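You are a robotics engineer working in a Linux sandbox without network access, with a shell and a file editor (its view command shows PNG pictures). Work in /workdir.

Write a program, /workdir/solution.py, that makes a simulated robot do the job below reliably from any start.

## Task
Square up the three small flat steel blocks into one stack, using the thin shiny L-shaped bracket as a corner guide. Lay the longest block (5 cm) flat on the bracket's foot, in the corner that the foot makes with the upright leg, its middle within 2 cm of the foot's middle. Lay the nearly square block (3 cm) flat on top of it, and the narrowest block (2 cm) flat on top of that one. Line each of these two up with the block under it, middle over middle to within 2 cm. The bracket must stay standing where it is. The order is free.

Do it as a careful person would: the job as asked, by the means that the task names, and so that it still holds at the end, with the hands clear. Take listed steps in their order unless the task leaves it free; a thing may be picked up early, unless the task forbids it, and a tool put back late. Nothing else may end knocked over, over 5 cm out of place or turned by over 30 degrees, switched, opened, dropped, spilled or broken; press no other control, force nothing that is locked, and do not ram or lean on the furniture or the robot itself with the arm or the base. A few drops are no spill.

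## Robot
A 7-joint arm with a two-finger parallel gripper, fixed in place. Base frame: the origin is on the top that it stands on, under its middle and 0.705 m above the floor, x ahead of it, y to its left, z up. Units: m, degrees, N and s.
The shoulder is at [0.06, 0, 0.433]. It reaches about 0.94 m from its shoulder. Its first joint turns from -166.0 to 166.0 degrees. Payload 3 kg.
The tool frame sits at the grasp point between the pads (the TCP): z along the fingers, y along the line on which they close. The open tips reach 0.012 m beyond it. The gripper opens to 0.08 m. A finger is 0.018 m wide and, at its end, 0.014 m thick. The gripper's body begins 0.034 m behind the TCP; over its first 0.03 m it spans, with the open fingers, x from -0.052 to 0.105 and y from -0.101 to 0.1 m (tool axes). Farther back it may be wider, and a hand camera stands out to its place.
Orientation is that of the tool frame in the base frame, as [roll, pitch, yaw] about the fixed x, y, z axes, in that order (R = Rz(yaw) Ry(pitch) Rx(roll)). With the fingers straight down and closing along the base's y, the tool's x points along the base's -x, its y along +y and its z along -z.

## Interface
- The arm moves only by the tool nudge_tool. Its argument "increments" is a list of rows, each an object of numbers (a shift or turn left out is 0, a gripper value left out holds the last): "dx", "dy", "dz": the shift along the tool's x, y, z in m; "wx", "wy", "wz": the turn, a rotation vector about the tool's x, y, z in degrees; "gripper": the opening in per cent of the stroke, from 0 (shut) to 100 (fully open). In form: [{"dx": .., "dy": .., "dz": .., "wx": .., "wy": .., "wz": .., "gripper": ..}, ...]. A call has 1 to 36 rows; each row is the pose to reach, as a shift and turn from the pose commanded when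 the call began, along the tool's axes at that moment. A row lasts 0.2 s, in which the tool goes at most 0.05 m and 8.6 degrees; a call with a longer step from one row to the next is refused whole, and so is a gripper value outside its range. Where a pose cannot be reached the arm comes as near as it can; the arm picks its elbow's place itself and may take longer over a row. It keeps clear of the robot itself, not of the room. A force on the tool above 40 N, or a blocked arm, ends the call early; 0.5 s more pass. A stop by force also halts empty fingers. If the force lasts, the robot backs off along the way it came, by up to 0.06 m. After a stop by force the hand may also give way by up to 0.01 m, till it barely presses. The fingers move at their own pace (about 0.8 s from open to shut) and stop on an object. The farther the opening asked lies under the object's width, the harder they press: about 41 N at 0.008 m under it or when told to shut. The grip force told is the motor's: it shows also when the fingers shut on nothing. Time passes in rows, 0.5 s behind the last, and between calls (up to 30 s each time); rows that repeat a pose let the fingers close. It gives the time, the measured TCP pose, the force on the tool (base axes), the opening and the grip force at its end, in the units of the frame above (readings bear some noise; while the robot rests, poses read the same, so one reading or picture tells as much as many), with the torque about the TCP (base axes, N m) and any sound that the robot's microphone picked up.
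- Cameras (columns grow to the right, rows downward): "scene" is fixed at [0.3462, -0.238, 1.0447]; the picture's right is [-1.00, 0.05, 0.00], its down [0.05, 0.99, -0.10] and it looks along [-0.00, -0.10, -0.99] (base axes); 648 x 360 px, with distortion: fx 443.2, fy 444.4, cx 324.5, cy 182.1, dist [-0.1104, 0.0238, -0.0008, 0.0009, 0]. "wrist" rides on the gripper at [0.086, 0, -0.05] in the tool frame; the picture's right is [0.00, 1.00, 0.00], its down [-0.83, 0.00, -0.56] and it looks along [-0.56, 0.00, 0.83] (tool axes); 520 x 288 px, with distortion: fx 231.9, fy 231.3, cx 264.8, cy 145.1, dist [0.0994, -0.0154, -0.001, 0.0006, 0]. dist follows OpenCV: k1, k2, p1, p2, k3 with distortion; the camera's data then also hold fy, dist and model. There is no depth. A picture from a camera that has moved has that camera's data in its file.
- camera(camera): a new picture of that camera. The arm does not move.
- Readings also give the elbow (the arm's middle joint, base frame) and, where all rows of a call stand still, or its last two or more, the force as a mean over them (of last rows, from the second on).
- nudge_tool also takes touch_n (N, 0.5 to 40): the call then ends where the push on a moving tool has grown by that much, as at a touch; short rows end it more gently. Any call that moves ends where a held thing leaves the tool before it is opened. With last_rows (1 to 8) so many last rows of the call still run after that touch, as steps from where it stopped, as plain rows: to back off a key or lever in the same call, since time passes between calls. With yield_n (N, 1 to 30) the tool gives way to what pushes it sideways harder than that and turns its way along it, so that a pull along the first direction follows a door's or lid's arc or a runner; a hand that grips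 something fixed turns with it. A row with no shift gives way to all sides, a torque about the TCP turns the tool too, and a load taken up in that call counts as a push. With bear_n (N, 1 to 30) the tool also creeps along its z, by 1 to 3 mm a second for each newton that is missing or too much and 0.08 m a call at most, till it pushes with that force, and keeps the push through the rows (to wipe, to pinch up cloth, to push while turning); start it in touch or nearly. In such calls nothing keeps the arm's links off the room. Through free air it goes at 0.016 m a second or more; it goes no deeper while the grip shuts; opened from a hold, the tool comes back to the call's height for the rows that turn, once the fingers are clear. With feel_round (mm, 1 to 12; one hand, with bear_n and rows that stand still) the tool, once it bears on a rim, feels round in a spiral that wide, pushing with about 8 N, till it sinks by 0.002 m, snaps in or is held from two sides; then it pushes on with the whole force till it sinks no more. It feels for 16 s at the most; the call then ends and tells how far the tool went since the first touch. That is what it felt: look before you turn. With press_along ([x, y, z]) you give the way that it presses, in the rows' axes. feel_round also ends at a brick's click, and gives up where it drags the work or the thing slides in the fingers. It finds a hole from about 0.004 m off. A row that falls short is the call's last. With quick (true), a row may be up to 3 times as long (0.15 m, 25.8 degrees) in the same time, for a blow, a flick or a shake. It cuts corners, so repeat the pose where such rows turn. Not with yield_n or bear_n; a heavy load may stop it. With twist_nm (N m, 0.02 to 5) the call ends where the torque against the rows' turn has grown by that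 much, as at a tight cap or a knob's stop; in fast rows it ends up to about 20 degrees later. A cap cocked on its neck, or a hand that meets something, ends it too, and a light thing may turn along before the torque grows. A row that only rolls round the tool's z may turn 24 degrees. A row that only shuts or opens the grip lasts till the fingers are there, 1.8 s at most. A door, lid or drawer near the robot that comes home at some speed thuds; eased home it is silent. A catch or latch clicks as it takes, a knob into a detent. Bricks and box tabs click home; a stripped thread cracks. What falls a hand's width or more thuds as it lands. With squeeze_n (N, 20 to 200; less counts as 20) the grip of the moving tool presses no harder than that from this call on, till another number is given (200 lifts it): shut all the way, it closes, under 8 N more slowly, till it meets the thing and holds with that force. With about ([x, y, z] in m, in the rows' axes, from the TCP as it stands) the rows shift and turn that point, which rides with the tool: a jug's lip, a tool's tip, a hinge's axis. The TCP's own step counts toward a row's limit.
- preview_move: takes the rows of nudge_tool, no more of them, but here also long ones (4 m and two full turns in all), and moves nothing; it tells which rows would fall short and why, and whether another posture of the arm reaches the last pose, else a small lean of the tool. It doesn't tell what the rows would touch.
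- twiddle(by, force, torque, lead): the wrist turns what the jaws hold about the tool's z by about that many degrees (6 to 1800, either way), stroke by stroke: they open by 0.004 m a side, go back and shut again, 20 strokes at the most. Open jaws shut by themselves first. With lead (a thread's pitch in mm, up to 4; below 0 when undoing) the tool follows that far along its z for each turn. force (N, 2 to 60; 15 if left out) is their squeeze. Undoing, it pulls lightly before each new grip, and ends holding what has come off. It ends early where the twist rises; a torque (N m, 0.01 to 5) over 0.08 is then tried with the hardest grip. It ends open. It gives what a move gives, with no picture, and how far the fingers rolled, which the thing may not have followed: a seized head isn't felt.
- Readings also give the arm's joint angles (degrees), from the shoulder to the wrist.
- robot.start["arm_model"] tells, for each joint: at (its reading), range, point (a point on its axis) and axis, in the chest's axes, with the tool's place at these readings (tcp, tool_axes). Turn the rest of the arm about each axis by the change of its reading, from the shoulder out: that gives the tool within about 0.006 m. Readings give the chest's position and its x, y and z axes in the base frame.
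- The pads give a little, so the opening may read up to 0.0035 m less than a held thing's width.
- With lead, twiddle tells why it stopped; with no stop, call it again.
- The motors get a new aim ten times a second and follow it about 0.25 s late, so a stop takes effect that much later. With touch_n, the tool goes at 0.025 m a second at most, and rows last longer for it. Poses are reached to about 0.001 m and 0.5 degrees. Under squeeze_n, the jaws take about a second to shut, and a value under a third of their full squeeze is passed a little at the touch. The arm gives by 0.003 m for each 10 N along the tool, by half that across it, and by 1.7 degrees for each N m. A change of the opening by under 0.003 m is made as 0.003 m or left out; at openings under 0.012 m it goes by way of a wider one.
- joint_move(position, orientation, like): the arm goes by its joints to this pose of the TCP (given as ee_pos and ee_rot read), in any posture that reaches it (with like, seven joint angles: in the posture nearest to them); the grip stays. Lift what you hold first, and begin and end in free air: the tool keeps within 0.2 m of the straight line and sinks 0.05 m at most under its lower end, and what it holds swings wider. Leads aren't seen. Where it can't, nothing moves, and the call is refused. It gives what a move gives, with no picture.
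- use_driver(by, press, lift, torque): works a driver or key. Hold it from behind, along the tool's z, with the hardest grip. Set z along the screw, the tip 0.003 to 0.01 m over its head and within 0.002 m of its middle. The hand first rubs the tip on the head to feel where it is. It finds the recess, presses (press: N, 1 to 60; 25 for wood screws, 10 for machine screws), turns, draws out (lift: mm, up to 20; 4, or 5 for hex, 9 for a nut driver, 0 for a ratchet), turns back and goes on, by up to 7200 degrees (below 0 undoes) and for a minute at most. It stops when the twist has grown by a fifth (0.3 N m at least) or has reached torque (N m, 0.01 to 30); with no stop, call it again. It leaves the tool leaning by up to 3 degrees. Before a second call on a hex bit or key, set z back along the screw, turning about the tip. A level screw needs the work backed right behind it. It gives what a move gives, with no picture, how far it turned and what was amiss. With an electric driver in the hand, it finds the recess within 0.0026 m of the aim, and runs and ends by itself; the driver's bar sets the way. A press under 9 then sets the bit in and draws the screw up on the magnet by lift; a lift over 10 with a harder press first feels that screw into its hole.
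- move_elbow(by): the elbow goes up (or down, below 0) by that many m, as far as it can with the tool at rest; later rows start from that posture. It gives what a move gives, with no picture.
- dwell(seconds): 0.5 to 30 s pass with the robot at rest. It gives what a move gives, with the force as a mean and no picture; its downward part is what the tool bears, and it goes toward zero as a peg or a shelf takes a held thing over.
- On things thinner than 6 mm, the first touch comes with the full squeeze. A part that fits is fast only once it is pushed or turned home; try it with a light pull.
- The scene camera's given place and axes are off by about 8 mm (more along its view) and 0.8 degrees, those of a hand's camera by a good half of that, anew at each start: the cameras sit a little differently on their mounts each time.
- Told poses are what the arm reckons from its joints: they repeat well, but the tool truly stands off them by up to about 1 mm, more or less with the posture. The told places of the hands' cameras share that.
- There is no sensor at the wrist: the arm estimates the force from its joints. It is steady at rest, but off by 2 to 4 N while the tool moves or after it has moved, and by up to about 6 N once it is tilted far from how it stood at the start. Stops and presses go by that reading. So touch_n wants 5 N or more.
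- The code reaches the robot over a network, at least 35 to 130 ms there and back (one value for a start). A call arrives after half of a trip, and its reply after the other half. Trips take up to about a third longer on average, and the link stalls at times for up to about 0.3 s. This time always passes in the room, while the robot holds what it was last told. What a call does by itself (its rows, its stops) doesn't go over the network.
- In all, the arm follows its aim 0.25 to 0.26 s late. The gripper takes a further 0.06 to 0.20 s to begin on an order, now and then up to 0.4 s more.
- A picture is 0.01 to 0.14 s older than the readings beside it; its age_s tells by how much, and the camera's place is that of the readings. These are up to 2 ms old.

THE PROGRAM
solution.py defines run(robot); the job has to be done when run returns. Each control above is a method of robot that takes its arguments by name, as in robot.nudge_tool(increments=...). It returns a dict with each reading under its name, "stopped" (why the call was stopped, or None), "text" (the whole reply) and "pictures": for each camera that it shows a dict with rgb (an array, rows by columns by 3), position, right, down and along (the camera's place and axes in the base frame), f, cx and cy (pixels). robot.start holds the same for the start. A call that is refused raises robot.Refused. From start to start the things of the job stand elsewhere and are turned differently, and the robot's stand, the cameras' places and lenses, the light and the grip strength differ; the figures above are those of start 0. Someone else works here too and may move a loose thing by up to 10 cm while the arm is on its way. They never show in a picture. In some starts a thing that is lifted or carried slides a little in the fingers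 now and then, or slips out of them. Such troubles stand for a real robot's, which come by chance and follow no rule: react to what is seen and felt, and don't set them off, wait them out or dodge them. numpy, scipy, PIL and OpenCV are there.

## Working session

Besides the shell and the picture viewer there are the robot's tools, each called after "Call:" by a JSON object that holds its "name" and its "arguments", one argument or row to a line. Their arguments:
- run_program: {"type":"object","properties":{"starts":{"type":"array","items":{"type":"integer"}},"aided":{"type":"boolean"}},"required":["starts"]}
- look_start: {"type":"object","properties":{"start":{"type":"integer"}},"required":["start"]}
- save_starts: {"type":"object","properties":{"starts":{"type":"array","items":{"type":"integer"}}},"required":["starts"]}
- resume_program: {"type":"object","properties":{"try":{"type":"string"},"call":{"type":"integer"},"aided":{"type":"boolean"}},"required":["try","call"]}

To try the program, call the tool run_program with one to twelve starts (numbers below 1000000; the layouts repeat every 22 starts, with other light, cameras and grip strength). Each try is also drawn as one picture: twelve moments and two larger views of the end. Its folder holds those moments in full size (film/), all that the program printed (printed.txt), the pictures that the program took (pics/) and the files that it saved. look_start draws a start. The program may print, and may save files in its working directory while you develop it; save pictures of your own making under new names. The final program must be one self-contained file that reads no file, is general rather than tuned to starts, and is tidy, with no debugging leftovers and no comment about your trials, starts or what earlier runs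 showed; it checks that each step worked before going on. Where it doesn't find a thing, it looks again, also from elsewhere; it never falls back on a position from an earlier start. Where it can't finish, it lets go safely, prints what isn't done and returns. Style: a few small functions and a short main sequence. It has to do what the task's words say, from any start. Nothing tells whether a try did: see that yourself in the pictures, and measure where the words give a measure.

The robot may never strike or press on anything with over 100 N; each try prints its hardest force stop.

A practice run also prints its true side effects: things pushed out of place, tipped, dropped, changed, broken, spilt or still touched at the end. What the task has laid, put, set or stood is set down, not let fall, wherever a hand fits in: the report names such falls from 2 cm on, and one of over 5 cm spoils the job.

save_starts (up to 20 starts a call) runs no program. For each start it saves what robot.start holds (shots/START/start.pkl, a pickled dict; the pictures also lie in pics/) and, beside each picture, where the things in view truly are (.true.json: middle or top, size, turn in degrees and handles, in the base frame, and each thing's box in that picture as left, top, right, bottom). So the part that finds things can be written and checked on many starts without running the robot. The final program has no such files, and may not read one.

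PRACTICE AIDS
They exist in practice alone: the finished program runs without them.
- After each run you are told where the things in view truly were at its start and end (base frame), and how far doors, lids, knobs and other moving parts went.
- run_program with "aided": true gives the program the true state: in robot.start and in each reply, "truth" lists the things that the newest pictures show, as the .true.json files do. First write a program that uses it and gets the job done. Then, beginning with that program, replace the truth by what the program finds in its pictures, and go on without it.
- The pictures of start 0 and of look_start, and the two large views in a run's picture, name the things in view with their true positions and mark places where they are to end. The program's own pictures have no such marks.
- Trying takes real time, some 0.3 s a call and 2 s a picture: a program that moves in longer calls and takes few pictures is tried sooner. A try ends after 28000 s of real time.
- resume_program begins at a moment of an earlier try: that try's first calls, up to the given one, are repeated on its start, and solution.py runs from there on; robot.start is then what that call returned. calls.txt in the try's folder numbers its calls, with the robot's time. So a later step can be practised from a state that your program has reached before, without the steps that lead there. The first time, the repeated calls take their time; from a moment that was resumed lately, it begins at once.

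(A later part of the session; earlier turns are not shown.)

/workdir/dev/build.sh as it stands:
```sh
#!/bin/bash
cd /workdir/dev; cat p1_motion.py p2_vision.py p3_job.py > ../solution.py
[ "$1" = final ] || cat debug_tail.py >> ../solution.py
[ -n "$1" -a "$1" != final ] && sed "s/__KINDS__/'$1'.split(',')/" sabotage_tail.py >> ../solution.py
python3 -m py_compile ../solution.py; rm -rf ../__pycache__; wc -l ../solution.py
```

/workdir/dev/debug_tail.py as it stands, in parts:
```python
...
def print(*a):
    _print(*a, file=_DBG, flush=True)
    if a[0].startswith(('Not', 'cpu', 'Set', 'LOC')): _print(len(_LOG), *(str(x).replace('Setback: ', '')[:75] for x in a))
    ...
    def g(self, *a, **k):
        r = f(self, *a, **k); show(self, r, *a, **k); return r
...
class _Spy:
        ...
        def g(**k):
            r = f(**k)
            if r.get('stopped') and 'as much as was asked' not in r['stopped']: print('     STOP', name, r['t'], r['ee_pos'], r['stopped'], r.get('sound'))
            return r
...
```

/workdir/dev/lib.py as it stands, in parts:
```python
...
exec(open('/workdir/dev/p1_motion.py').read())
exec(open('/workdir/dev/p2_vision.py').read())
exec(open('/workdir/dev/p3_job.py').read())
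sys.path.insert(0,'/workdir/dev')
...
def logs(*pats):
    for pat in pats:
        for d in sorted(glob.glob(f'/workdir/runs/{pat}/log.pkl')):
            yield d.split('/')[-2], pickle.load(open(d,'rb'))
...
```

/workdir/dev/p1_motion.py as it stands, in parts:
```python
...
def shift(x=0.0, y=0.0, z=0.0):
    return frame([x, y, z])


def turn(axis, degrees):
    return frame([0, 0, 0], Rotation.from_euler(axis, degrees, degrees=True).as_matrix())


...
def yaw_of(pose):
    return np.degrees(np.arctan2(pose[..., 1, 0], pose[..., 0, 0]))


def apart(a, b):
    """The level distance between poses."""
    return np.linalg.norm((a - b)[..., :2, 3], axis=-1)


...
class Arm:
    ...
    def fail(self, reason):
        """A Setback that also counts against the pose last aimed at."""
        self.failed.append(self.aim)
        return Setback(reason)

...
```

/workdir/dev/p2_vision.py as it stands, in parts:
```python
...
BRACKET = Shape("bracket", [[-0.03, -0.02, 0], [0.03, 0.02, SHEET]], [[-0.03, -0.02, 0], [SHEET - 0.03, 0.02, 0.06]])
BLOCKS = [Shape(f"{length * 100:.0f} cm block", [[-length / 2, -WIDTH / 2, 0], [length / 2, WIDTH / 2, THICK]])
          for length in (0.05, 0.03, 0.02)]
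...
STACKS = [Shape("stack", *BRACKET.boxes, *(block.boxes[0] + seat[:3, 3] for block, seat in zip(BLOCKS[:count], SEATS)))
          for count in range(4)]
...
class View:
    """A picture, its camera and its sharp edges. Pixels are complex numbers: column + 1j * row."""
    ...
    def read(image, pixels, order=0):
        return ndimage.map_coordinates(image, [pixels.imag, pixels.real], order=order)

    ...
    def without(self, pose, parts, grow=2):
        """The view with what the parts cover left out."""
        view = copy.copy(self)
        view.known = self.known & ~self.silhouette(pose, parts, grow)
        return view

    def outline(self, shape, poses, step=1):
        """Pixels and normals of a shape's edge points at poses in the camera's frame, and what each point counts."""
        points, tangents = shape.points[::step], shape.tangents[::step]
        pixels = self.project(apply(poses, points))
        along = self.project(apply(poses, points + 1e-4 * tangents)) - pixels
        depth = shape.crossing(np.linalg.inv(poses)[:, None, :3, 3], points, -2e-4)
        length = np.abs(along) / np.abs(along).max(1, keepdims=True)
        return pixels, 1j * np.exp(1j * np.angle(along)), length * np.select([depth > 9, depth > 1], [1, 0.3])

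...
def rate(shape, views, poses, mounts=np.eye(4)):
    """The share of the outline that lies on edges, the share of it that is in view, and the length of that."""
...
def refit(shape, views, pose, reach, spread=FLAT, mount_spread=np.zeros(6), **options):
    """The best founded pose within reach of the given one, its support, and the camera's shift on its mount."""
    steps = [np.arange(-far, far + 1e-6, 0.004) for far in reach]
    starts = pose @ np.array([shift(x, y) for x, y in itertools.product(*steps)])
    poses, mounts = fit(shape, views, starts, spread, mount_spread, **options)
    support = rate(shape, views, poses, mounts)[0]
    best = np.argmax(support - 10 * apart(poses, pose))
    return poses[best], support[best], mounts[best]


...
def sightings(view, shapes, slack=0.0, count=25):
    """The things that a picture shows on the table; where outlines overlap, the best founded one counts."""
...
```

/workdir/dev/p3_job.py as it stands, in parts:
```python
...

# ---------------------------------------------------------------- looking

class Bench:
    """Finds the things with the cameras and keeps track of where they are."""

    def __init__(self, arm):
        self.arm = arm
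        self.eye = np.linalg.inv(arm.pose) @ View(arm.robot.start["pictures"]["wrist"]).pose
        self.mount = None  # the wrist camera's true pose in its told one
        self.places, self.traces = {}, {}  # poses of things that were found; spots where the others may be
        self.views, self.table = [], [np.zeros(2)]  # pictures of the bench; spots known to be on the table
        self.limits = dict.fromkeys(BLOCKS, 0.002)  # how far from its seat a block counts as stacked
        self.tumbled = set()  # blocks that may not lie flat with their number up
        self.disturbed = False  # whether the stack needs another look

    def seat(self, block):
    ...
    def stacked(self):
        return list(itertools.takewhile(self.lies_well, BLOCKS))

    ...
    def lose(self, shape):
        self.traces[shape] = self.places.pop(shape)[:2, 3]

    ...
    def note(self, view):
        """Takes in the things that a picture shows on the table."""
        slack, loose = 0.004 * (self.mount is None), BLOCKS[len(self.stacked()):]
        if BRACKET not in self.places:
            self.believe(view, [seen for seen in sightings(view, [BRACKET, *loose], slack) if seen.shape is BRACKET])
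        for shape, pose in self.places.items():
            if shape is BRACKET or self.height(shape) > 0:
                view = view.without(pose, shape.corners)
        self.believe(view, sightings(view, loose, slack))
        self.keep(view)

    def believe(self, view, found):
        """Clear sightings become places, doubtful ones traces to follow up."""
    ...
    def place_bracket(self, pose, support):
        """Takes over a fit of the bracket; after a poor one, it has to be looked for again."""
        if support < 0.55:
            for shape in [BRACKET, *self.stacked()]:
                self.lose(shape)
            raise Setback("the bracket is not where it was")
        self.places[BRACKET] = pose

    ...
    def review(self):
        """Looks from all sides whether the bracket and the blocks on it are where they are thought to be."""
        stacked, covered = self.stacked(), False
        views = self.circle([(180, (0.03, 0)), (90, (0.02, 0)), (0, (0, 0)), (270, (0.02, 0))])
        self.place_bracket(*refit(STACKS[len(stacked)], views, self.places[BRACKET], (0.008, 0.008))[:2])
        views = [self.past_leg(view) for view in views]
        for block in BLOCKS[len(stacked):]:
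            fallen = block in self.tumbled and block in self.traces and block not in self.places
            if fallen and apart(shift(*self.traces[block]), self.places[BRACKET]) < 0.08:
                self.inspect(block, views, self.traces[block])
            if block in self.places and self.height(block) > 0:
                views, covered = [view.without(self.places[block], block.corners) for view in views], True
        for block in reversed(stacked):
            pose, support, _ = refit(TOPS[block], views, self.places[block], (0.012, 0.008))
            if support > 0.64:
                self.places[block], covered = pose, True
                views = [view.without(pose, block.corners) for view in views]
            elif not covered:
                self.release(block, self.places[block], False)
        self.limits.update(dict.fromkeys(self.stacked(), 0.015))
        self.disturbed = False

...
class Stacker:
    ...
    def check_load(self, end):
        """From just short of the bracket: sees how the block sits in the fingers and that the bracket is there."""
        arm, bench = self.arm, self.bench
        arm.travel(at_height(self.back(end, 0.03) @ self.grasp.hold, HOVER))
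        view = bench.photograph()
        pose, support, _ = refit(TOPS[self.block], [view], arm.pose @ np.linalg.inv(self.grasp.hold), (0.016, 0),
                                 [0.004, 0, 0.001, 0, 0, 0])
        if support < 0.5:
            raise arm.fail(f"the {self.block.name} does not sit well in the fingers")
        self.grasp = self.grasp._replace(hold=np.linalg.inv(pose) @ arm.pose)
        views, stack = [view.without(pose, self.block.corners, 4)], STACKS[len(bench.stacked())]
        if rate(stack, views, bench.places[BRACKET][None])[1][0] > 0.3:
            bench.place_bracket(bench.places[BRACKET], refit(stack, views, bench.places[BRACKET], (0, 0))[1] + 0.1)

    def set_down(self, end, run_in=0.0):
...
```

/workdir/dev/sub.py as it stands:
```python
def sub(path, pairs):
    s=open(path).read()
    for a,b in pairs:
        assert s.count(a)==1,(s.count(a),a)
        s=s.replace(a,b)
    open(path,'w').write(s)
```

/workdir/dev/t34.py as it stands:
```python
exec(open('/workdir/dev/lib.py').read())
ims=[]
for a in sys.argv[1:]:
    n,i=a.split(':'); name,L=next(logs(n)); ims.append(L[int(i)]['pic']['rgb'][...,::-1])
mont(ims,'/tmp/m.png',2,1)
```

View /tmp/m.png

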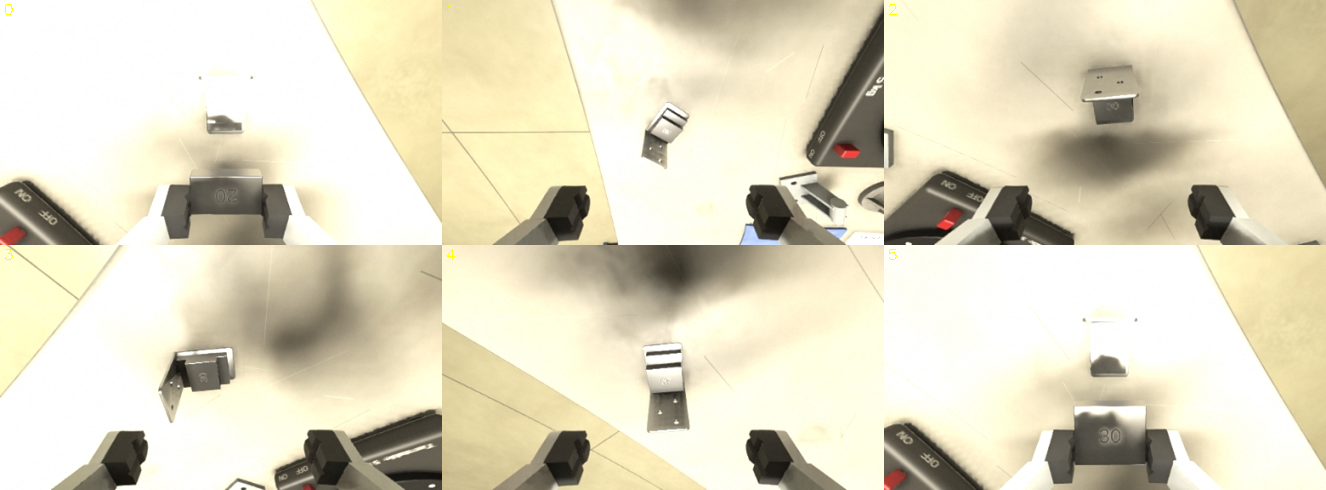

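```bash
cd /workdir/dev && python3 - <<'E'
from sub import sub
sub('p2_vision.py', [
("""    def outline(self, shape, poses, step=1):
""", """    def without_glare(self):
        \"\"\"The view with the overexposed parts, where no edge can show, left out.\"\"\"
        view = copy.copy(self)
        view.known = self.known & (cv2.erode(self.rgb.min(2), np.ones((5, 5))) < 245)
        return view

    def outline(self, shape, poses, step=1):
"""),
("""    support = rate(shape, views, poses, mounts)[0]
""", """    support = rate(shape, [view.without_glare() for view in views], poses, mounts)[0]
"""),
])
sub('p3_job.py', [
("""        self.tumbled = set()  # blocks that may not lie flat with their number up
""", """        self.tumbled = set()  # blocks that may not lie flat with their number up
        self.load = {}  # while the bracket is looked for: the blocks that lay on it, with their poses in its frame
"""),
("""            self.believe(view, [seen for seen in sightings(view, [BRACKET, *loose], slack) if seen.shape is BRACKET])
""", """            found = sightings(view, [*outlines(len(self.load)), *loose], slack)
            self.believe(view, [seen._replace(shape=BRACKET) for seen in found if seen.shape not in BLOCKS])
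        while BRACKET in self.places and self.load:
            block, pose = self.load.popitem()
            self.places[block] = self.places[BRACKET] @ pose
"""),
("""        slack, loose = 0.004 * (self.mount is None), BLOCKS[len(self.stacked()):]
""", """        slack, loose = 0.004 * (self.mount is None), BLOCKS[len(self.stacked()) + len(self.load):]
"""),
("""            for shape in [BRACKET, *self.stacked()]:
                self.lose(shape)
""", """            self.load = {block: np.linalg.inv(self.places[BRACKET]) @ self.places[block] for block in self.stacked()}
            for shape in [BRACKET, *self.load]:
                self.lose(shape)
"""),
("""        self.place_bracket(*refit(STACKS[len(stacked)], views, self.places[BRACKET], (0.008, 0.008))[:2])
""", """        fits = [refit(shape, views, self.places[BRACKET], (0.008, 0.008))[:2] for shape in outlines(len(stacked))]
        self.place_bracket(*max(fits, key=lambda fitted: fitted[1]))
"""),
("""        views, stack = [view.without(pose, self.block.corners, 4)], STACKS[len(bench.stacked())]
        if rate(stack, views, bench.places[BRACKET][None])[1][0] > 0.3:
            bench.place_bracket(bench.places[BRACKET], refit(stack, views, bench.places[BRACKET], (0, 0))[1] + 0.1)
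""", """        views, stack = [view.without(pose, self.block.corners, 4).without_glare()], STACKS[len(bench.stacked())]
        in_view = rate(stack, views, bench.places[BRACKET][None])[1][0] > 0.3
        if in_view and refit(stack, views, bench.places[BRACKET], (0, 0))[1] < 0.4:
            raise arm.fail("the bracket seems to have moved")
"""),
("""# ---------------------------------------------------------------- looking

""", """# ---------------------------------------------------------------- looking

def outlines(count):
    \"\"\"The shapes that the bracket may show after so many blocks were stacked on it.\"\"\"
    return [BRACKET, STACKS[count]] if count else [BRACKET]


"""),
])
E
cat > t35.py <<'E'
exec(open('/workdir/dev/lib.py').read())
def pic(f):
    d=json.load(open(f+'.json')); d['rgb']=cv2.imread(f+'.png')[...,::-1].copy(); return d
P='/workdir/runs/021_start114/pics/'
true=shift(.768,-.022)@turn('z',145)
for n in (137,139,141,144):
    v=View(pic(f'{P}{n}_wrist'))
    for shapes in ([BRACKET,*BLOCKS],[*outlines(2),BLOCKS[2]]):
        print(n,[(s.shape.name,round(float(apart(s.pose,true))*1e3),round(float(yaw_of(s.pose))),f'{s.trust:.2f} {s.shown:.2f}') for s in sightings(v,shapes,.004) if apart(s.pose,true)<.06])
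for n,k in ((124,2),(84,1),(43,0)):
    v=View(pic(f'{P}{n:03}_wrist')); p,sup,m=refit(STACKS[k],[v],true,(.008,.008)); print(n,'support',sup,'plain',rate(STACKS[k],[v],p[None])[0],'shown',rate(STACKS[k],[v.without_glare()],p[None])[1])
E
python3 t35.py
```

```text
137 [('bracket', 4, 140, '0.71 1.00')]
137 [('stack', 1, 144, '0.88 1.00')]
139 [('bracket', 0, 145, '0.89 1.00')]
139 [('stack', 0, 144, '0.87 1.00')]
141 [('bracket', 1, 145, '0.73 1.00')]
141 [('stack', 0, 144, '0.86 1.00')]
144 [('bracket', 3, 145, '0.85 1.00')]
144 [('stack', 1, 145, '0.84 1.00')]
124 support 0.6187732705506652 plain [0.42] shown [0.67]
84 support 0.5931468697759351 plain [0.39] shown [0.65]
43 support 0.7726606122338087 plain [0.74] shown [0.95]
```

Call:
{"name": "save_starts", "arguments": {
  "starts": [200,201,202,203,204,205,206,207,208,209,210,211,212,213,214,215,216,217,218,219]
}}

```text
shots/200: start.pkl, pics/000_scene.true.json, pics/000_wrist.true.json
shots/201: start.pkl, pics/000_scene.true.json, pics/000_wrist.true.json
shots/202: start.pkl, pics/000_scene.true.json, pics/000_wrist.true.json
shots/203: start.pkl, pics/000_scene.true.json, pics/000_wrist.true.json
shots/204: start.pkl, pics/000_scene.true.json, pics/000_wrist.true.json
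shots/205: start.pkl, pics/000_scene.true.json, pics/000_wrist.true.json
shots/206: start.pkl, pics/000_scene.true.json, pics/000_wrist.true.json
shots/207: start.pkl, pics/000_scene.true.json, pics/000_wrist.true.json
shots/208: start.pkl, pics/000_scene.true.json, pics/000_wrist.true.json
shots/209: start.pkl, pics/000_scene.true.json, pics/000_wrist.true.json
shots/210: start.pkl, pics/000_scene.true.json, pics/000_wrist.true.json
shots/211: start.pkl, pics/000_scene.true.json, pics/000_wrist.true.json
shots/212: start.pkl, pics/000_scene.true.json, pics/000_wrist.true.json
shots/213: start.pkl, pics/000_scene.true.json, pics/000_wrist.true.json
shots/214: start.pkl, pics/000_scene.true.json, pics/000_wrist.true.json
shots/215: start.pkl, pics/000_scene.true.json, pics/000_wrist.true.json
shots/216: start.pkl, pics/000_scene.true.json, pics/000_wrist.true.json
shots/217: start.pkl, pics/000_scene.true.json, pics/000_wrist.true.json
shots/218: start.pkl, pics/000_scene.true.json, pics/000_wrist.true.json
shots/219: start.pkl, pics/000_scene.true.json, pics/000_wrist.true.json
```

Call:
{"name": "save_starts", "arguments": {
  "starts": [220,221,222,223,224,225,226,227,228,229,230,231,232,233,234,235,236,237,238,239]
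}}

```text
shots/220: start.pkl, pics/000_scene.true.json, pics/000_wrist.true.json
shots/221: start.pkl, pics/000_scene.true.json, pics/000_wrist.true.json
shots/222: start.pkl, pics/000_scene.true.json, pics/000_wrist.true.json
shots/223: start.pkl, pics/000_scene.true.json, pics/000_wrist.true.json
shots/224: start.pkl, pics/000_scene.true.json, pics/000_wrist.true.json
shots/225: start.pkl, pics/000_scene.true.json, pics/000_wrist.true.json
shots/226: start.pkl, pics/000_scene.true.json, pics/000_wrist.true.json
shots/227: start.pkl, pics/000_scene.true.json, pics/000_wrist.true.json
shots/228: start.pkl, pics/000_scene.true.json, pics/000_wrist.true.json
shots/229: start.pkl, pics/000_scene.true.json, pics/000_wrist.true.json
shots/230: start.pkl, pics/000_scene.true.json, pics/000_wrist.true.json
shots/231: start.pkl, pics/000_scene.true.json, pics/000_wrist.true.json
shots/232: start.pkl, pics/000_scene.true.json, pics/000_wrist.true.json
shots/233: start.pkl, pics/000_scene.true.json, pics/000_wrist.true.json
shots/234: start.pkl, pics/000_scene.true.json, pics/000_wrist.true.json
shots/235: start.pkl, pics/000_scene.true.json, pics/000_wrist.true.json
shots/236: start.pkl, pics/000_scene.true.json, pics/000_wrist.true.json
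shots/237: start.pkl, pics/000_scene.true.json, pics/000_wrist.true.json
shots/238: start.pkl, pics/000_scene.true.json, pics/000_wrist.true.json
shots/239: start.pkl, pics/000_scene.true.json, pics/000_wrist.true.json
```

Call:
{"name": "save_starts", "arguments": {
  "starts": [240,241,242,243,244,245,246,247,248,249,250,251,252,253,254,255,256,257,258,114]
}}

```text
shots/240: start.pkl, pics/000_scene.true.json, pics/000_wrist.true.json
shots/241: start.pkl, pics/000_scene.true.json, pics/000_wrist.true.json
shots/242: start.pkl, pics/000_scene.true.json, pics/000_wrist.true.json
shots/243: start.pkl, pics/000_scene.true.json, pics/000_wrist.true.json
shots/244: start.pkl, pics/000_scene.true.json, pics/000_wrist.true.json
shots/245: start.pkl, pics/000_scene.true.json, pics/000_wrist.true.json
shots/246: start.pkl, pics/000_scene.true.json, pics/000_wrist.true.json
shots/247: start.pkl, pics/000_scene.true.json, pics/000_wrist.true.json
shots/248: start.pkl, pics/000_scene.true.json, pics/000_wrist.true.json
shots/249: start.pkl, pics/000_scene.true.json, pics/000_wrist.true.json
shots/250: start.pkl, pics/000_scene.true.json, pics/000_wrist.true.json
shots/251: start.pkl, pics/000_scene.true.json, pics/000_wrist.true.json
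shots/252: start.pkl, pics/000_scene.true.json, pics/000_wrist.true.json
shots/253: start.pkl, pics/000_scene.true.json, pics/000_wrist.true.json
shots/254: start.pkl, pics/000_scene.true.json, pics/000_wrist.true.json
shots/255: start.pkl, pics/000_scene.true.json, pics/000_wrist.true.json
shots/256: start.pkl, pics/000_scene.true.json, pics/000_wrist.true.json
shots/257: start.pkl, pics/000_scene.true.json, pics/000_wrist.true.json
shots/258: start.pkl, pics/000_scene.true.json, pics/000_wrist.true.json
shots/114: start.pkl, pics/000_scene.true.json, pics/000_wrist.true.json
```

```bash
cd /workdir/dev && cat > t36.py <<'E'
exec(open('/workdir/dev/lib.py').read())
R=[]
for n in [114,*range(200,259)]:
    s=pickle.load(open(f'/workdir/shots/{n}/start.pkl','rb')); w=s['pictures']['wrist']; v=View(w); g=w['rgb']
    R.append((n,np.percentile(g.mean(2),75),(g.min(2)>245).mean(),v.floor,np.percentile(v.strength,99.5),(s['pictures']['scene']['rgb'].min(2)>245).mean()))
R=np.array(R)
for name,k,rev in (('bright',1,1),('sat',2,1),('dark',1,0),('noise',3,1),('blur',4,0),('scenesat',5,1)):
    o=np.argsort(-R[:,k] if rev else R[:,k])[:6]; print(name,[(int(R[i,0]),round(float(R[i,k]),3)) for i in o],'median',np.median(R[:,k]).round(3))
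print(R[0])
E
python3 t36.py; ./build.sh
```

```text
bright [(114, 253.667), (228, 207.667), (204, 207.0), (215, 203.0), (231, 201.0), (242, 192.667)] median 163.0
sat [(114, 0.325), (235, 0.007), (204, 0.006), (251, 0.005), (253, 0.005), (252, 0.005)] median 0.0
dark [(240, 124.333), (206, 127.667), (246, 129.333), (237, 130.333), (224, 135.667), (245, 136.667)] median 163.0
noise [(245, 0.02), (250, 0.018), (222, 0.018), (257, 0.017), (212, 0.016), (208, 0.016)] median 0.011
blur [(254, 0.143), (223, 0.144), (206, 0.147), (240, 0.148), (242, 0.149), (244, 0.155)] median 0.219
scenesat [(242, 0.119), (236, 0.053), (202, 0.049), (222, 0.041), (239, 0.031), (216, 0.026)] median 0.003
[114.   253.67   0.32   0.01   0.24   0.  ]
1013 ../solution.py
```

Call:
{"name": "run_program", "arguments": {
  "starts": [114,228,204,240,245,242],
  "aided": true
}}

```text
start 114: the program ran to its end; ended at 298 s after 186 calls; force stops 0; side effects: none; picture: runs/025_start114/film.png
truly, at the start (base frame, m): 50 mm gauge block middle [0.59, -0.111, 0.005], turned -155.0 degrees; angle bracket middle [0.768, -0.022, 0.03], turned 145.0 degrees; 30 mm gauge block middle [0.617, -0.046, 0.005], turned 19.0 degrees; 20 mm gauge block middle [0.335, -0.063, 0.005], turned 98.0 degrees; turntable switch middle [0.786, 0.208, 0.039], slid to 0.0 (shut 0.0, open 0.018); scanning turntable middle [0.72, 0.315, 0.015], turned 0.0 degrees; turntable plate middle [0.72, 0.33, 0.037], turned to 0.0 degrees (shut 0.0, open 360.0); red scanner panel middle [0.251, 0.32, 0.05], turned 0.0 degrees; primed door hinge half middle [0.91, 0.22, 0.029], turned 20.0 degrees
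truly, at the end (base frame, m): 50 mm gauge block middle [0.769, -0.022, 0.007], turned 145.0 degrees; angle bracket middle [0.768, -0.022, 0.03], turned 145.0 degrees; 30 mm gauge block middle [0.771, -0.023, 0.016], turned -35.0 degrees; 20 mm gauge block middle [0.77, -0.023, 0.025], turned -35.0 degrees; scanning turntable middle [0.72, 0.315, 0.015], turned 0.0 degrees
truly, parts that move: turntable switch slides from 0 (shut) to 18 (open) mm: 0 at the start, 0 to 0 on the way, 0 at the end; turntable plate turns from 0 (shut) to 360 (open) degrees: 0 at the start, 0 to 0 on the way, 0 at the end; lens shutter slides from 0 (shut) to 34 (open) mm: 0 at the start, 0 to 0 on the way, 0 at the end
9 a block slipped out of the fingers
17 LOCATE 5 cm block [0.6869 -0.0489 0.0000] yaw 15.3 tilt 0 support 0.93
17 LOCATED up 1.00 [1.66, 0.0]
35 a block slipped out of the fingers
43 LOCATE 2 cm block [0.3350 -0.0676 0.0000] yaw -79.9 tilt 0 support 0.86
43 LOCATED up 1.00 [1.61, 0.0]
50 cpu 24.806382718

start 228: the program ran to its end; ended at 439 s after 245 calls; force stops 0; side effects: none; picture: runs/025_start228/film.png
truly, at the start (base frame, m): 50 mm gauge block middle [0.612, 0.554, 0.005], turned 135.0 degrees; angle bracket middle [0.511, 0.512, 0.03], turned 146.0 degrees; 30 mm gauge block middle [0.168, 0.291, 0.005], turned -45.0 degrees; 20 mm gauge block middle [0.205, 0.252, 0.005], turned -178.0 degrees; scanner power key middle [0.009, 0.289, 0.07], slid to -0.0 (shut 0.0, open 0.002); scanner scan key middle [-0.019, 0.317, 0.07], slid to -0.0 (shut 0.0, open 0.002); red scanner panel middle [-0.049, 0.403, 0.05], turned 45.0 degrees; battery latch middle [-0.141, 0.432, 0.106], turned to 0.0 degrees (shut 0.0, open 90.0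); turntable plate middle [0.276, 0.742, 0.037], turned to 0.0 degrees (shut 0.0, open 360.0); scanning turntable middle [0.287, 0.732, 0.015], turned 45.0 degrees; turntable switch middle [0.409, 0.703, 0.039], slid to 0.0 (shut 0.0, open 0.018); battery pack middle [-0.155, 0.446, 0.084], turned 45.0 degrees
truly, at the end (base frame, m): 50 mm gauge block middle [0.513, 0.51, 0.007], turned -34.0 degrees; angle bracket middle [0.512, 0.511, 0.03], turned 146.0 degrees; 30 mm gauge block middle [0.516, 0.509, 0.016], turned -32.0 degrees; 20 mm gauge block middle [0.515, 0.509, 0.025], turned -35.0 degrees; turntable switch middle [0.409, 0.703, 0.039], slid to 0.0 (shut 0.0, open 0.018); primed door hinge half middle [0.489, 0.799, 0.029], turned 65.0 degrees; scanning turntable middle [0.287, 0.732, 0.015], turned 45.0 degrees; turntable plate middle [0.276, 0.742, 0.037], turned to 0.0 degrees (shut 0.0, open 360.0); cast bearing flange middle [0.396, 0.905, 0.025], turned 45.0 degrees
truly, parts that move: scanner power key slides from 0 (shut) to 2 (open) mm: -0 at the start, -0 to -0 on the way, -0 at the end; scanner scan key slides from 0 (shut) to 2 (open) mm: -0 at the start, -0 to -0 on the way, -0 at the end; battery latch turns from 0 (shut) to 90 (open) degrees: 0 at the start, 0 to 0 on the way, 0 at the end; turntable plate turns from 0 (shut) to 360 (open) degrees: 0 at the start, 0 to 0 on the way, 0 at the end; turntable switch slides from 0 (shut) to 18 (open) mm: 0 at the start, 0 to 0 on the way, 0 at the end; lens shutter slides from 0 (shut) to 34 (open) mm: 0 at the start, 0 to 0 on the way, 0 at the end
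9 a block slipped out of the fingers
13 LOCATE 5 cm block [0.5874 0.5277 0.0000] yaw -41.9 tilt 0 support 0.91
13 LOCATED up 1.00 [1.26, 0.0]
16 a block slipped out of the fingers
24 LOCATE 5 cm block [0.5854 0.5267 0.0000] yaw -45.4 tilt 0 support 0.90
24 LOCATED up 1.00 [0.75, 0.0]
26 a block slipped out of the fingers
34 LOCATE 5 cm block [0.6057 0.4950 0.0000] yaw -5.4 tilt 0 support 0.91
34 LOCATED up 1.00 [1.73, 0.0]
44 the hand met something on its way to the 3 cm block
50 the hand met something on its way to the 3 cm block
71 cpu 34.780805443999995

start 204: the program ran to its end; ended at 420 s after 246 calls; force stops 0; side effects: none; picture: runs/025_start204/film.png
truly, at the start (base frame, m): 50 mm gauge block middle [0.82, 0.002, 0.005], turned 66.0 degrees; angle bracket middle [0.566, 0.009, 0.03], turned 162.0 degrees; 30 mm gauge block middle [0.65, -0.122, 0.005], turned -6.0 degrees; 20 mm gauge block middle [0.404, -0.093, 0.005], turned 118.0 degrees; lens shutter middle [0.426, 0.307, 0.037], slid to 0.0 (shut 0.0, open 0.034); scanner power key middle [0.261, 0.198, 0.07], slid to -0.0 (shut 0.0, open 0.002); scanner scan key middle [0.261, 0.238, 0.07], slid to -0.0 (shut 0.0, open 0.002); red scanner panel middle [0.301, 0.32, 0.05], turned 0.0 degrees; turntable switch middle [0.836, 0.208, 0.039], slid to 0.0 (shut 0.0, open 0.018); turntable plate middle [0.77, 0.33, 0.037], turned to 0.0 degrees (shut 0.0, open 360.0); scanning turntable middle [0.77, 0.315, 0.015], turned 0.0 degrees; battery latch middle [0.256, 0.405, 0.106], turned to 0.0 degrees (shut 0.0, open 90.0)
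truly, at the end (base frame, m): 50 mm gauge block middle [0.576, 0.006, 0.007], turned -18.0 degrees; angle bracket middle [0.574, 0.007, 0.03], turned 162.0 degrees; 30 mm gauge block middle [0.577, 0.006, 0.016], turned 161.0 degrees; 20 mm gauge block middle [0.576, 0.007, 0.025], turned -20.0 degrees; turntable switch middle [0.836, 0.208, 0.039], slid to 0.0 (shut 0.0, open 0.018); scanner power key middle [0.261, 0.198, 0.07], slid to -0.0 (shut 0.0, open 0.002); scanning turntable middle [0.77, 0.315, 0.015], turned 0.0 degrees; scanner scan key middle [0.261, 0.238, 0.07], slid to -0.0 (shut 0.0, open 0.002); turntable plate middle [0.77, 0.33, 0.037], turned to 0.0 degrees (shut 0.0, open 360.0); red scanner panel middle [0.301, 0.32, 0.05], turned 0.0 degrees
truly, parts that move: lens shutter slides from 0 (shut) to 34 (open) mm: 0 at the start, 0 to 0 on the way, 0 at the end; scanner power key slides from 0 (shut) to 2 (open) mm: -0 at the start, -0 to -0 on the way, -0 at the end; scanner scan key slides from 0 (shut) to 2 (open) mm: -0 at the start, -0 to -0 on the way, -0 at the end; turntable switch slides from 0 (shut) to 18 (open) mm: 0 at the start, 0 to 0 on the way, 0 at the end; turntable plate turns from 0 (shut) to 360 (open) degrees: 0 at the start, 0 to 0 on the way, 0 at the end; battery latch turns from 0 (shut) to 90 (open) degrees: 0 at the start, 0 to 0 on the way, 0 at the end
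10 a block slipped out of the fingers
18 LOCATE 5 cm block [0.8179 -0.0110 0.0000] yaw 54.6 tilt 0 support 0.91
18 LOCATED up 1.00 [1.63, 0.0]
20 a block slipped out of the fingers
28 LOCATE 5 cm block [0.8174 -0.0122 0.0000] yaw 53.6 tilt 0 support 0.91
28 LOCATED up 1.00 [1.67, 0.0]
30 a block slipped out of the fingers
38 LOCATE 5 cm block [0.8039 -0.0248 0.0000] yaw 78.6 tilt 0 support 0.93
38 LOCATED up 1.00 [1.43, 0.0]
40 a block slipped out of the fingers
48 LOCATE 5 cm block [0.8029 -0.0245 0.0000] yaw 76.4 tilt 0 support 0.93
48 LOCATED up 1.00 [1.67, 0.0]
71 cpu 33.066304208

start 240: the program ran to its end; ended at 362 s after 211 calls; force stops 0; side effects: none; picture: runs/025_start240/film.png
truly, at the start (base frame, m): 50 mm gauge block middle [0.502, -0.566, 0.005], turned -159.0 degrees; angle bracket middle [0.363, -0.389, 0.03], turned -149.0 degrees; 30 mm gauge block middle [0.12, -0.223, 0.005], turned 5.0 degrees; 20 mm gauge block middle [0.418, -0.31, 0.005], turned 163.0 degrees
truly, at the end (base frame, m): 50 mm gauge block middle [0.364, -0.388, 0.007], turned 32.0 degrees; angle bracket middle [0.363, -0.389, 0.03], turned -149.0 degrees; 30 mm gauge block middle [0.365, -0.387, 0.016], turned -149.0 degrees; 20 mm gauge block middle [0.362, -0.388, 0.025], turned 33.0 degrees; scanner power key middle [0.289, -0.009, 0.07], slid to -0.0 (shut 0.0, open 0.002); lens shutter middle [0.483, -0.049, 0.037], slid to 0.0 (shut 0.0, open 0.034); turntable switch middle [0.703, -0.409, 0.039], slid to 0.0 (shut 0.0, open 0.018); scanner scan key middle [0.317, 0.019, 0.07], slid to -0.0 (shut 0.0, open 0.002); red scanner panel middle [0.403, 0.049, 0.05], turned -45.0 degrees; scanning turntable middle [0.732, -0.286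, 0.015], turned -45.0 degrees
truly, parts that move: scanner power key slides from 0 (shut) to 2 (open) mm: -0 at the start, -0 to -0 on the way, -0 at the end; lens shutter slides from 0 (shut) to 34 (open) mm: 0 at the start, 0 to 0 on the way, 0 at the end; scanner scan key slides from 0 (shut) to 2 (open) mm: -0 at the start, -0 to -0 on the way, -0 at the end; turntable switch slides from 0 (shut) to 18 (open) mm: 0 at the start, 0 to 0 on the way, 0 at the end; turntable plate turns from 0 (shut) to 360 (open) degrees: 0 at the start, 0 to 0 on the way, 0 at the end; battery latch turns from 0 (shut) to 90 (open) degrees: 0 at the start, 0 to 0 on the way, 0 at the end; laptop enter key slides from 0 (shut) to 2 (open) mm: -0 at the start, -0 to -0 on the way, -0 at the end; laptop space key slides from 0 (shut) to 2 (open) mm: -0 at the start, -0 to -0 on the way, -0 at the end
18 a block slipped out of the fingers
26 LOCATE 5 cm block [0.5023 -0.5629 0.0000] yaw 24.1 tilt 0 support 0.92
26 LOCATED up 1.00 [1.2, 0.0]
56 cpu 26.156833149999997

start 245: the program ran to its end; ended at 315 s after 192 calls; force stops 0; side effects: none; picture: runs/025_start245/film.png
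truly, at the start (base frame, m): 50 mm gauge block middle [0.594, 0.054, 0.005], turned -108.0 degrees; angle bracket middle [0.662, -0.062, 0.03], turned 158.0 degrees; 30 mm gauge block middle [0.283, -0.079, 0.005], turned 94.0 degrees; 20 mm gauge block middle [0.325, 0.015, 0.005], turned -171.0 degrees; lens shutter middle [0.376, 0.307, 0.037], slid to 0.0 (shut 0.0, open 0.034); red scanner panel middle [0.251, 0.32, 0.05], turned 0.0 degrees; bright steel bracket middle [0.55, 0.56, 0.02], turned 0.0 degrees; turntable plate middle [0.72, 0.33, 0.037], turned to 0.0 degrees (shut 0.0, open 360.0); scanning turntable middle [0.72, 0.315, 0.015], turned 0.0 degrees; calibration block middle [0.42, 0.67, 0.045], turned 8.0 degrees; turntable switch middle [0.786, 0.208, 0.039], slid to 0.0 (shut 0.0, open 0.018); matting spray middle [0.53, 0.73, 0.112], turned 90.0 degrees
truly, at the end (base frame, m): 50 mm gauge block middle [0.665, -0.063, 0.007], turned -22.0 degrees; angle bracket middle [0.663, -0.062, 0.03], turned 158.0 degrees; 30 mm gauge block middle [0.665, -0.063, 0.016], turned -23.0 degrees; 20 mm gauge block middle [0.666, -0.063, 0.025], turned -22.0 degrees; turntable switch middle [0.786, 0.208, 0.039], slid to 0.0 (shut 0.0, open 0.018); scanning turntable middle [0.72, 0.315, 0.015], turned 0.0 degrees; turntable plate middle [0.72, 0.33, 0.037], turned to 0.0 degrees (shut 0.0, open 360.0); primed door hinge half middle [0.91, 0.22, 0.029], turned 20.0 degrees
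truly, parts that move: lens shutter slides from 0 (shut) to 34 (open) mm: 0 at the start, 0 to 0 on the way, 0 at the end; turntable plate turns from 0 (shut) to 360 (open) degrees: 0 at the start, 0 to 0 on the way, 0 at the end; turntable switch slides from 0 (shut) to 18 (open) mm: 0 at the start, 0 to 0 on the way, 0 at the end; scanner power key slides from 0 (shut) to 2 (open) mm: -0 at the start, -0 to -0 on the way, -0 at the end
10 a block slipped out of the fingers
18 LOCATE 5 cm block [0.5982 -0.0007 0.0000] yaw -2.9 tilt 0 support 0.87
18 LOCATED up 1.00 [0.45, 0.0]
28 a block slipped out of the fingers
36 LOCATE 3 cm block [0.3462 -0.0682 0.0000] yaw -36.5 tilt 0 support 0.75
36 LOCATED up 1.00 [0.04, 0.0]
38 the 3 cm block is not where it was
54 cpu 27.328357625

start 242: the program ran to its end; ended at 318 s after 186 calls; force stops 0; side effects: none; picture: runs/025_start242/film.png
truly, at the start (base frame, m): 50 mm gauge block middle [0.68, -0.544, 0.005], turned 167.0 degrees; angle bracket middle [0.555, -0.475, 0.03], turned -156.0 degrees; 30 mm gauge block middle [0.352, -0.261, 0.005], turned -154.0 degrees; 20 mm gauge block middle [0.184, -0.307, 0.005], turned 30.0 degrees; turntable switch middle [0.632, -0.338, 0.039], slid to 0.0 (shut 0.0, open 0.018); lens shutter middle [0.412, 0.022, 0.037], slid to 0.0 (shut 0.0, open 0.034); scanning turntable middle [0.661, -0.215, 0.015], turned -45.0 degrees; turntable plate middle [0.672, -0.205, 0.037], turned to 0.0 degrees (shut 0.0, open 360.0); red scanner panel middle [0.333, 0.12, 0.05], turned -45.0 degrees
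truly, at the end (base frame, m): 50 mm gauge block middle [0.556, -0.474, 0.007], turned -156.0 degrees; angle bracket middle [0.555, -0.475, 0.03], turned -156.0 degrees; 30 mm gauge block middle [0.557, -0.474, 0.016], turned -156.0 degrees; 20 mm gauge block middle [0.557, -0.473, 0.025], turned -157.0 degrees; turntable switch middle [0.632, -0.338, 0.039], slid to 0.0 (shut 0.0, open 0.018); primed door hinge half middle [0.728, -0.417, 0.029], turned -25.0 degrees; scanning turntable middle [0.661, -0.215, 0.015], turned -45.0 degrees; turntable plate middle [0.672, -0.205, 0.037], turned to 0.0 degrees (shut 0.0, open 360.0); cast bearing flange middle [0.835, -0.325, 0.025], turned -45.0 degrees; microfibre cloth middle [0.902, -0.551, 0.003], its own corners [[0.758, -0.553, 0.003], [0.898, -0.691, 0.003], [1.038, -0.551, 0.003], [0.898, -0.412, 0.004]], 100% lying open
truly, parts that move: turntable switch slides from 0 (shut) to 18 (open) mm: 0 at the start, 0 to 0 on the way, 0 at the end; lens shutter slides from 0 (shut) to 34 (open) mm: 0 at the start, 0 to 0 on the way, 0 at the end; turntable plate turns from 0 (shut) to 360 (open) degrees: 0 at the start, 0 to 0 on the way, 0 at the end; battery latch turns from 0 (shut) to 90 (open) degrees: 0 at the start, 0 to 0 on the way, 0 at the end
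18 a block slipped out of the fingers
26 LOCATE 3 cm block [0.3507 -0.2596 0.0000] yaw 25.5 tilt 0 support 0.89
26 LOCATED up 1.00 [1.43, 0.0]
28 a block slipped out of the fingers
32 LOCATE 3 cm block [0.5013 -0.4480 -0.0015] yaw 21.8 tilt 2 support 0.82
32 LOCATED up 1.00 [0.35, 0.0]
48 cpu 25.672100007
```

```bash
cd /workdir/runs && grep -B7 "hand met" 025_start228/debug.txt | grep -v "seen\|refit" | cut -c1-170; echo; grep "PLAN\|REVIEW\|lower\|refit top face n=1\|refit stack" 025_start204/debug.txt | tail -26 | cut -c1-150; echo; grep -B4 "not where" 025_start245/debug.txt | cut -c1-150; grep "refit" 025_start245/debug.txt | awk '{for(i=1;i<=NF;i++) if($i=="support") printf "%s%s:%s ", $2,$(i-1),$(i+1)}'
```

```text
PLAN 3 cm block from [0.1690 0.2914 0.0000] yaw -44.3 to [0.5146 0.5083 0.0115] yaw -33.7 aside False span 0.035 lean 20 offset [0. 0.] cost 1.50
  pic 42 t=250.3 at [0.169 0.291 0.125] h -59 lean 20 ['confirm', 'pick', 'move_next']
  pic 43 t=255.4 at [0.169 0.29  0.045] h -61 lean 20 ['confirm', 'pick', 'move_next']
     lower touch=True z 0.0225 goal 0.0204 F [1.3, -1.4, 1.9]
Setback: the hand met something on its way to the 3 cm block
--
REVIEW 1 [array([0.9, 0.2, 0. ])]
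  pic 48 t=284.1 at [0.213 0.356 0.19 ] h 56 lean 0 ['look_at', 'follow', 'find']
PLAN 3 cm block from [0.1688 0.2906 0.0000] yaw -44.5 to [0.3200 0.3200 0.0000] yaw 150.0 aside False span 0.035 lean 40 offset [0.006 0.   ] cost 2.80
  pic 49 t=292.0 at [0.173 0.286 0.125] h -59 lean 40 ['confirm', 'pick', 'move_next']
     lower touch=True z 0.0571 goal 0.0460 F [-0.2, -0.9, 1.1]
Setback: the hand met something on its way to the 3 cm block

     lower touch=False z 0.0154 goal 0.0154 F [1.0, -0.8, 0.3]
REVIEW 0 []
PLAN 5 cm block from [0.8039 -0.0248 0.0000] yaw 78.6 to [0.5704 0.0082 0.0025] yaw -18.4 aside False span 0.035 lean 20 offset [-0.01  0.  ] cost 0.3
     lower touch=False z 0.0154 goal 0.0154 F [0.4, 0.3, -0.2]
REVIEW 0 []
PLAN 5 cm block from [0.8029 -0.0245 0.0000] yaw 76.4 to [0.5703 0.0083 0.0025] yaw -18.5 aside False span 0.035 lean 20 offset [-0.01  0.  ] cost 0.3
     lower touch=False z 0.0154 goal 0.0154 F [-0.7, -0.2, -1.0]
     refit top face n=1 support 0.89 moved [-8.   0.  -0.5] 0.0
     refit stack n=1 support 0.81 moved [ 0.2 -0.2  0. ] 0.2
     lower touch=True z 0.0223 goal 0.0133 F [-0.6, -0.5, -0.7]
     refit stack n=4 support 0.85 moved [-7.7 -0.2  0. ] 0.2
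REVIEW 1 [array([ 1.4, -0.4,  0. ])]
PLAN 3 cm block from [0.6498 -0.1220 0.0000] yaw 174.4 to [0.5777 0.0061 0.0115] yaw -18.3 aside False span 0.035 lean 20 offset [-0.006  0.   ] cost 
     lower touch=False z 0.0154 goal 0.0154 F [-0.3, 0.7, 0.8]
     refit top face n=1 support 0.97 moved [-0.7  0.  -0.3] -0.0
     refit stack n=1 support 0.84 moved [-0.2  0.1  0. ] -0.4
     lower touch=True z 0.0269 goal 0.0221 F [-0.2, -0.1, 3.0]
     refit stack n=4 support 0.81 moved [ 0.2 -0.3  0. ] -0.5
REVIEW 2 [array([ 1.2, -0.6,  0. ]), array([-0.3, -0.2,  0. ])]
PLAN 2 cm block from [0.4047 -0.0924 0.0000] yaw 118.5 to [0.5776 0.0064 0.0205] yaw -18.8 aside False span 0.035 lean 20 offset [-0.004  0.   ] cost 
     lower touch=False z 0.0154 goal 0.0154 F [0.8, 2.4, -0.8]
     refit top face n=1 support 0.91 moved [-0.2  0.   0.1] -0.0
     refit stack n=1 support 0.78 moved [-0.2  0.1  0. ] -0.1
     lower touch=True z 0.0364 goal 0.0308 F [1.0, -1.0, 1.6]
     refit stack n=4 support 0.78 moved [ 0.1 -0.   0. ] 0.1
REVIEW 3 [array([ 0.9, -0.9,  0. ]), array([-0.3, -0.2,  0. ]), array([ 0.9, -0.4,  0. ])]

  pic 36 t=194.9 at [ 0.351 -0.072  0.125] h 143 lean 20 ['confirm', 'pick', 'move_next']
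     refit 3 cm block n=1 support 0.83 moved [-0.7 -0.6  0. ] -0.3
  pic 37 t=200.1 at [ 0.352 -0.072  0.045] h 143 lean 20 ['confirm', 'pick', 'move_next']
     refit 3 cm block n=1 support 0.11 moved [4.8 4.  0. ] -0.5
Setback: the 3 cm block is not where it was
bracketn=4:0.82 5n=1:0.82 5n=1:0.79 bracketn=4:0.82 5n=1:0.92 5n=1:0.92 topn=1:0.76 stackn=1:0.84 bracketn=4:0.75 stackn=4:0.80 topn=4:0.86 3n=1:0.74 3n=1:0.71 bracketn=4:0.73 stackn=4:0.79 topn=4:0.84 3n=1:0.83 3n=1:0.11 3n=1:0.93 3n=1:0.66 topn=1:0.91 stackn=1:0.80 bracketn=4:0.72 stackn=4:0.77 topn=4:0.77 topn=4:0.78 2n=1:0.88 2n=1:0.65 topn=1:0.88 stackn=1:0.82 bracketn=4:0.67 stackn=4:0.74 topn=4:0.72 topn=4:0.66 topn=4:0.81 
```

```bash
cd /workdir/dev && grep "check_load" ../runs/025_start204/debug.txt | head -1; python3 t34.py 025_start204:50 025_start228:43 025_start228:49 025_start228:41 && python3 - <<'E'
exec(open('/workdir/dev/lib.py').read())
name,L=next(logs('025_start228'))
for t in {t['name']:t for e in L for t in e['truth'] or []}.values():
    if 'scanner' in t['name'] or 'shutter' in t['name'] or 'batt' in t['name']: print(t['name'],t.get('centre'),t.get('size'),t.get('yaw'))
for i in (43,49): print(L[i]['reply']['joint angles'],L[i]['reply']['elbow'])
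E
```

```text
  pic 50 t=284.2 at [0.532 0.021 0.125] h -18 lean 20 ['check_load', 'move_next', 'run']
scanner power key [0.009, 0.289, 0.07] None None
scanner scan key [-0.019, 0.317, 0.07] None None
red scanner panel [-0.049, 0.403, 0.05] [0.241, 0.32, 0.1] 45.0
battery latch [-0.141, 0.432, 0.106] None None
battery pack [-0.155, 0.446, 0.084] [0.038, 0.084, 0.03] 45.0
lens shutter [0.049, 0.483, 0.037] None None
[85.3, 32.7, -13.6, 152.4, -35.7, 11.8, -10.2] [0.0991, 0.2362, 0.6559]
[90.9, 20.6, -11.0, 149.1, -29.9, 46.4, -13.1] [0.073, 0.187, 0.6999]
```

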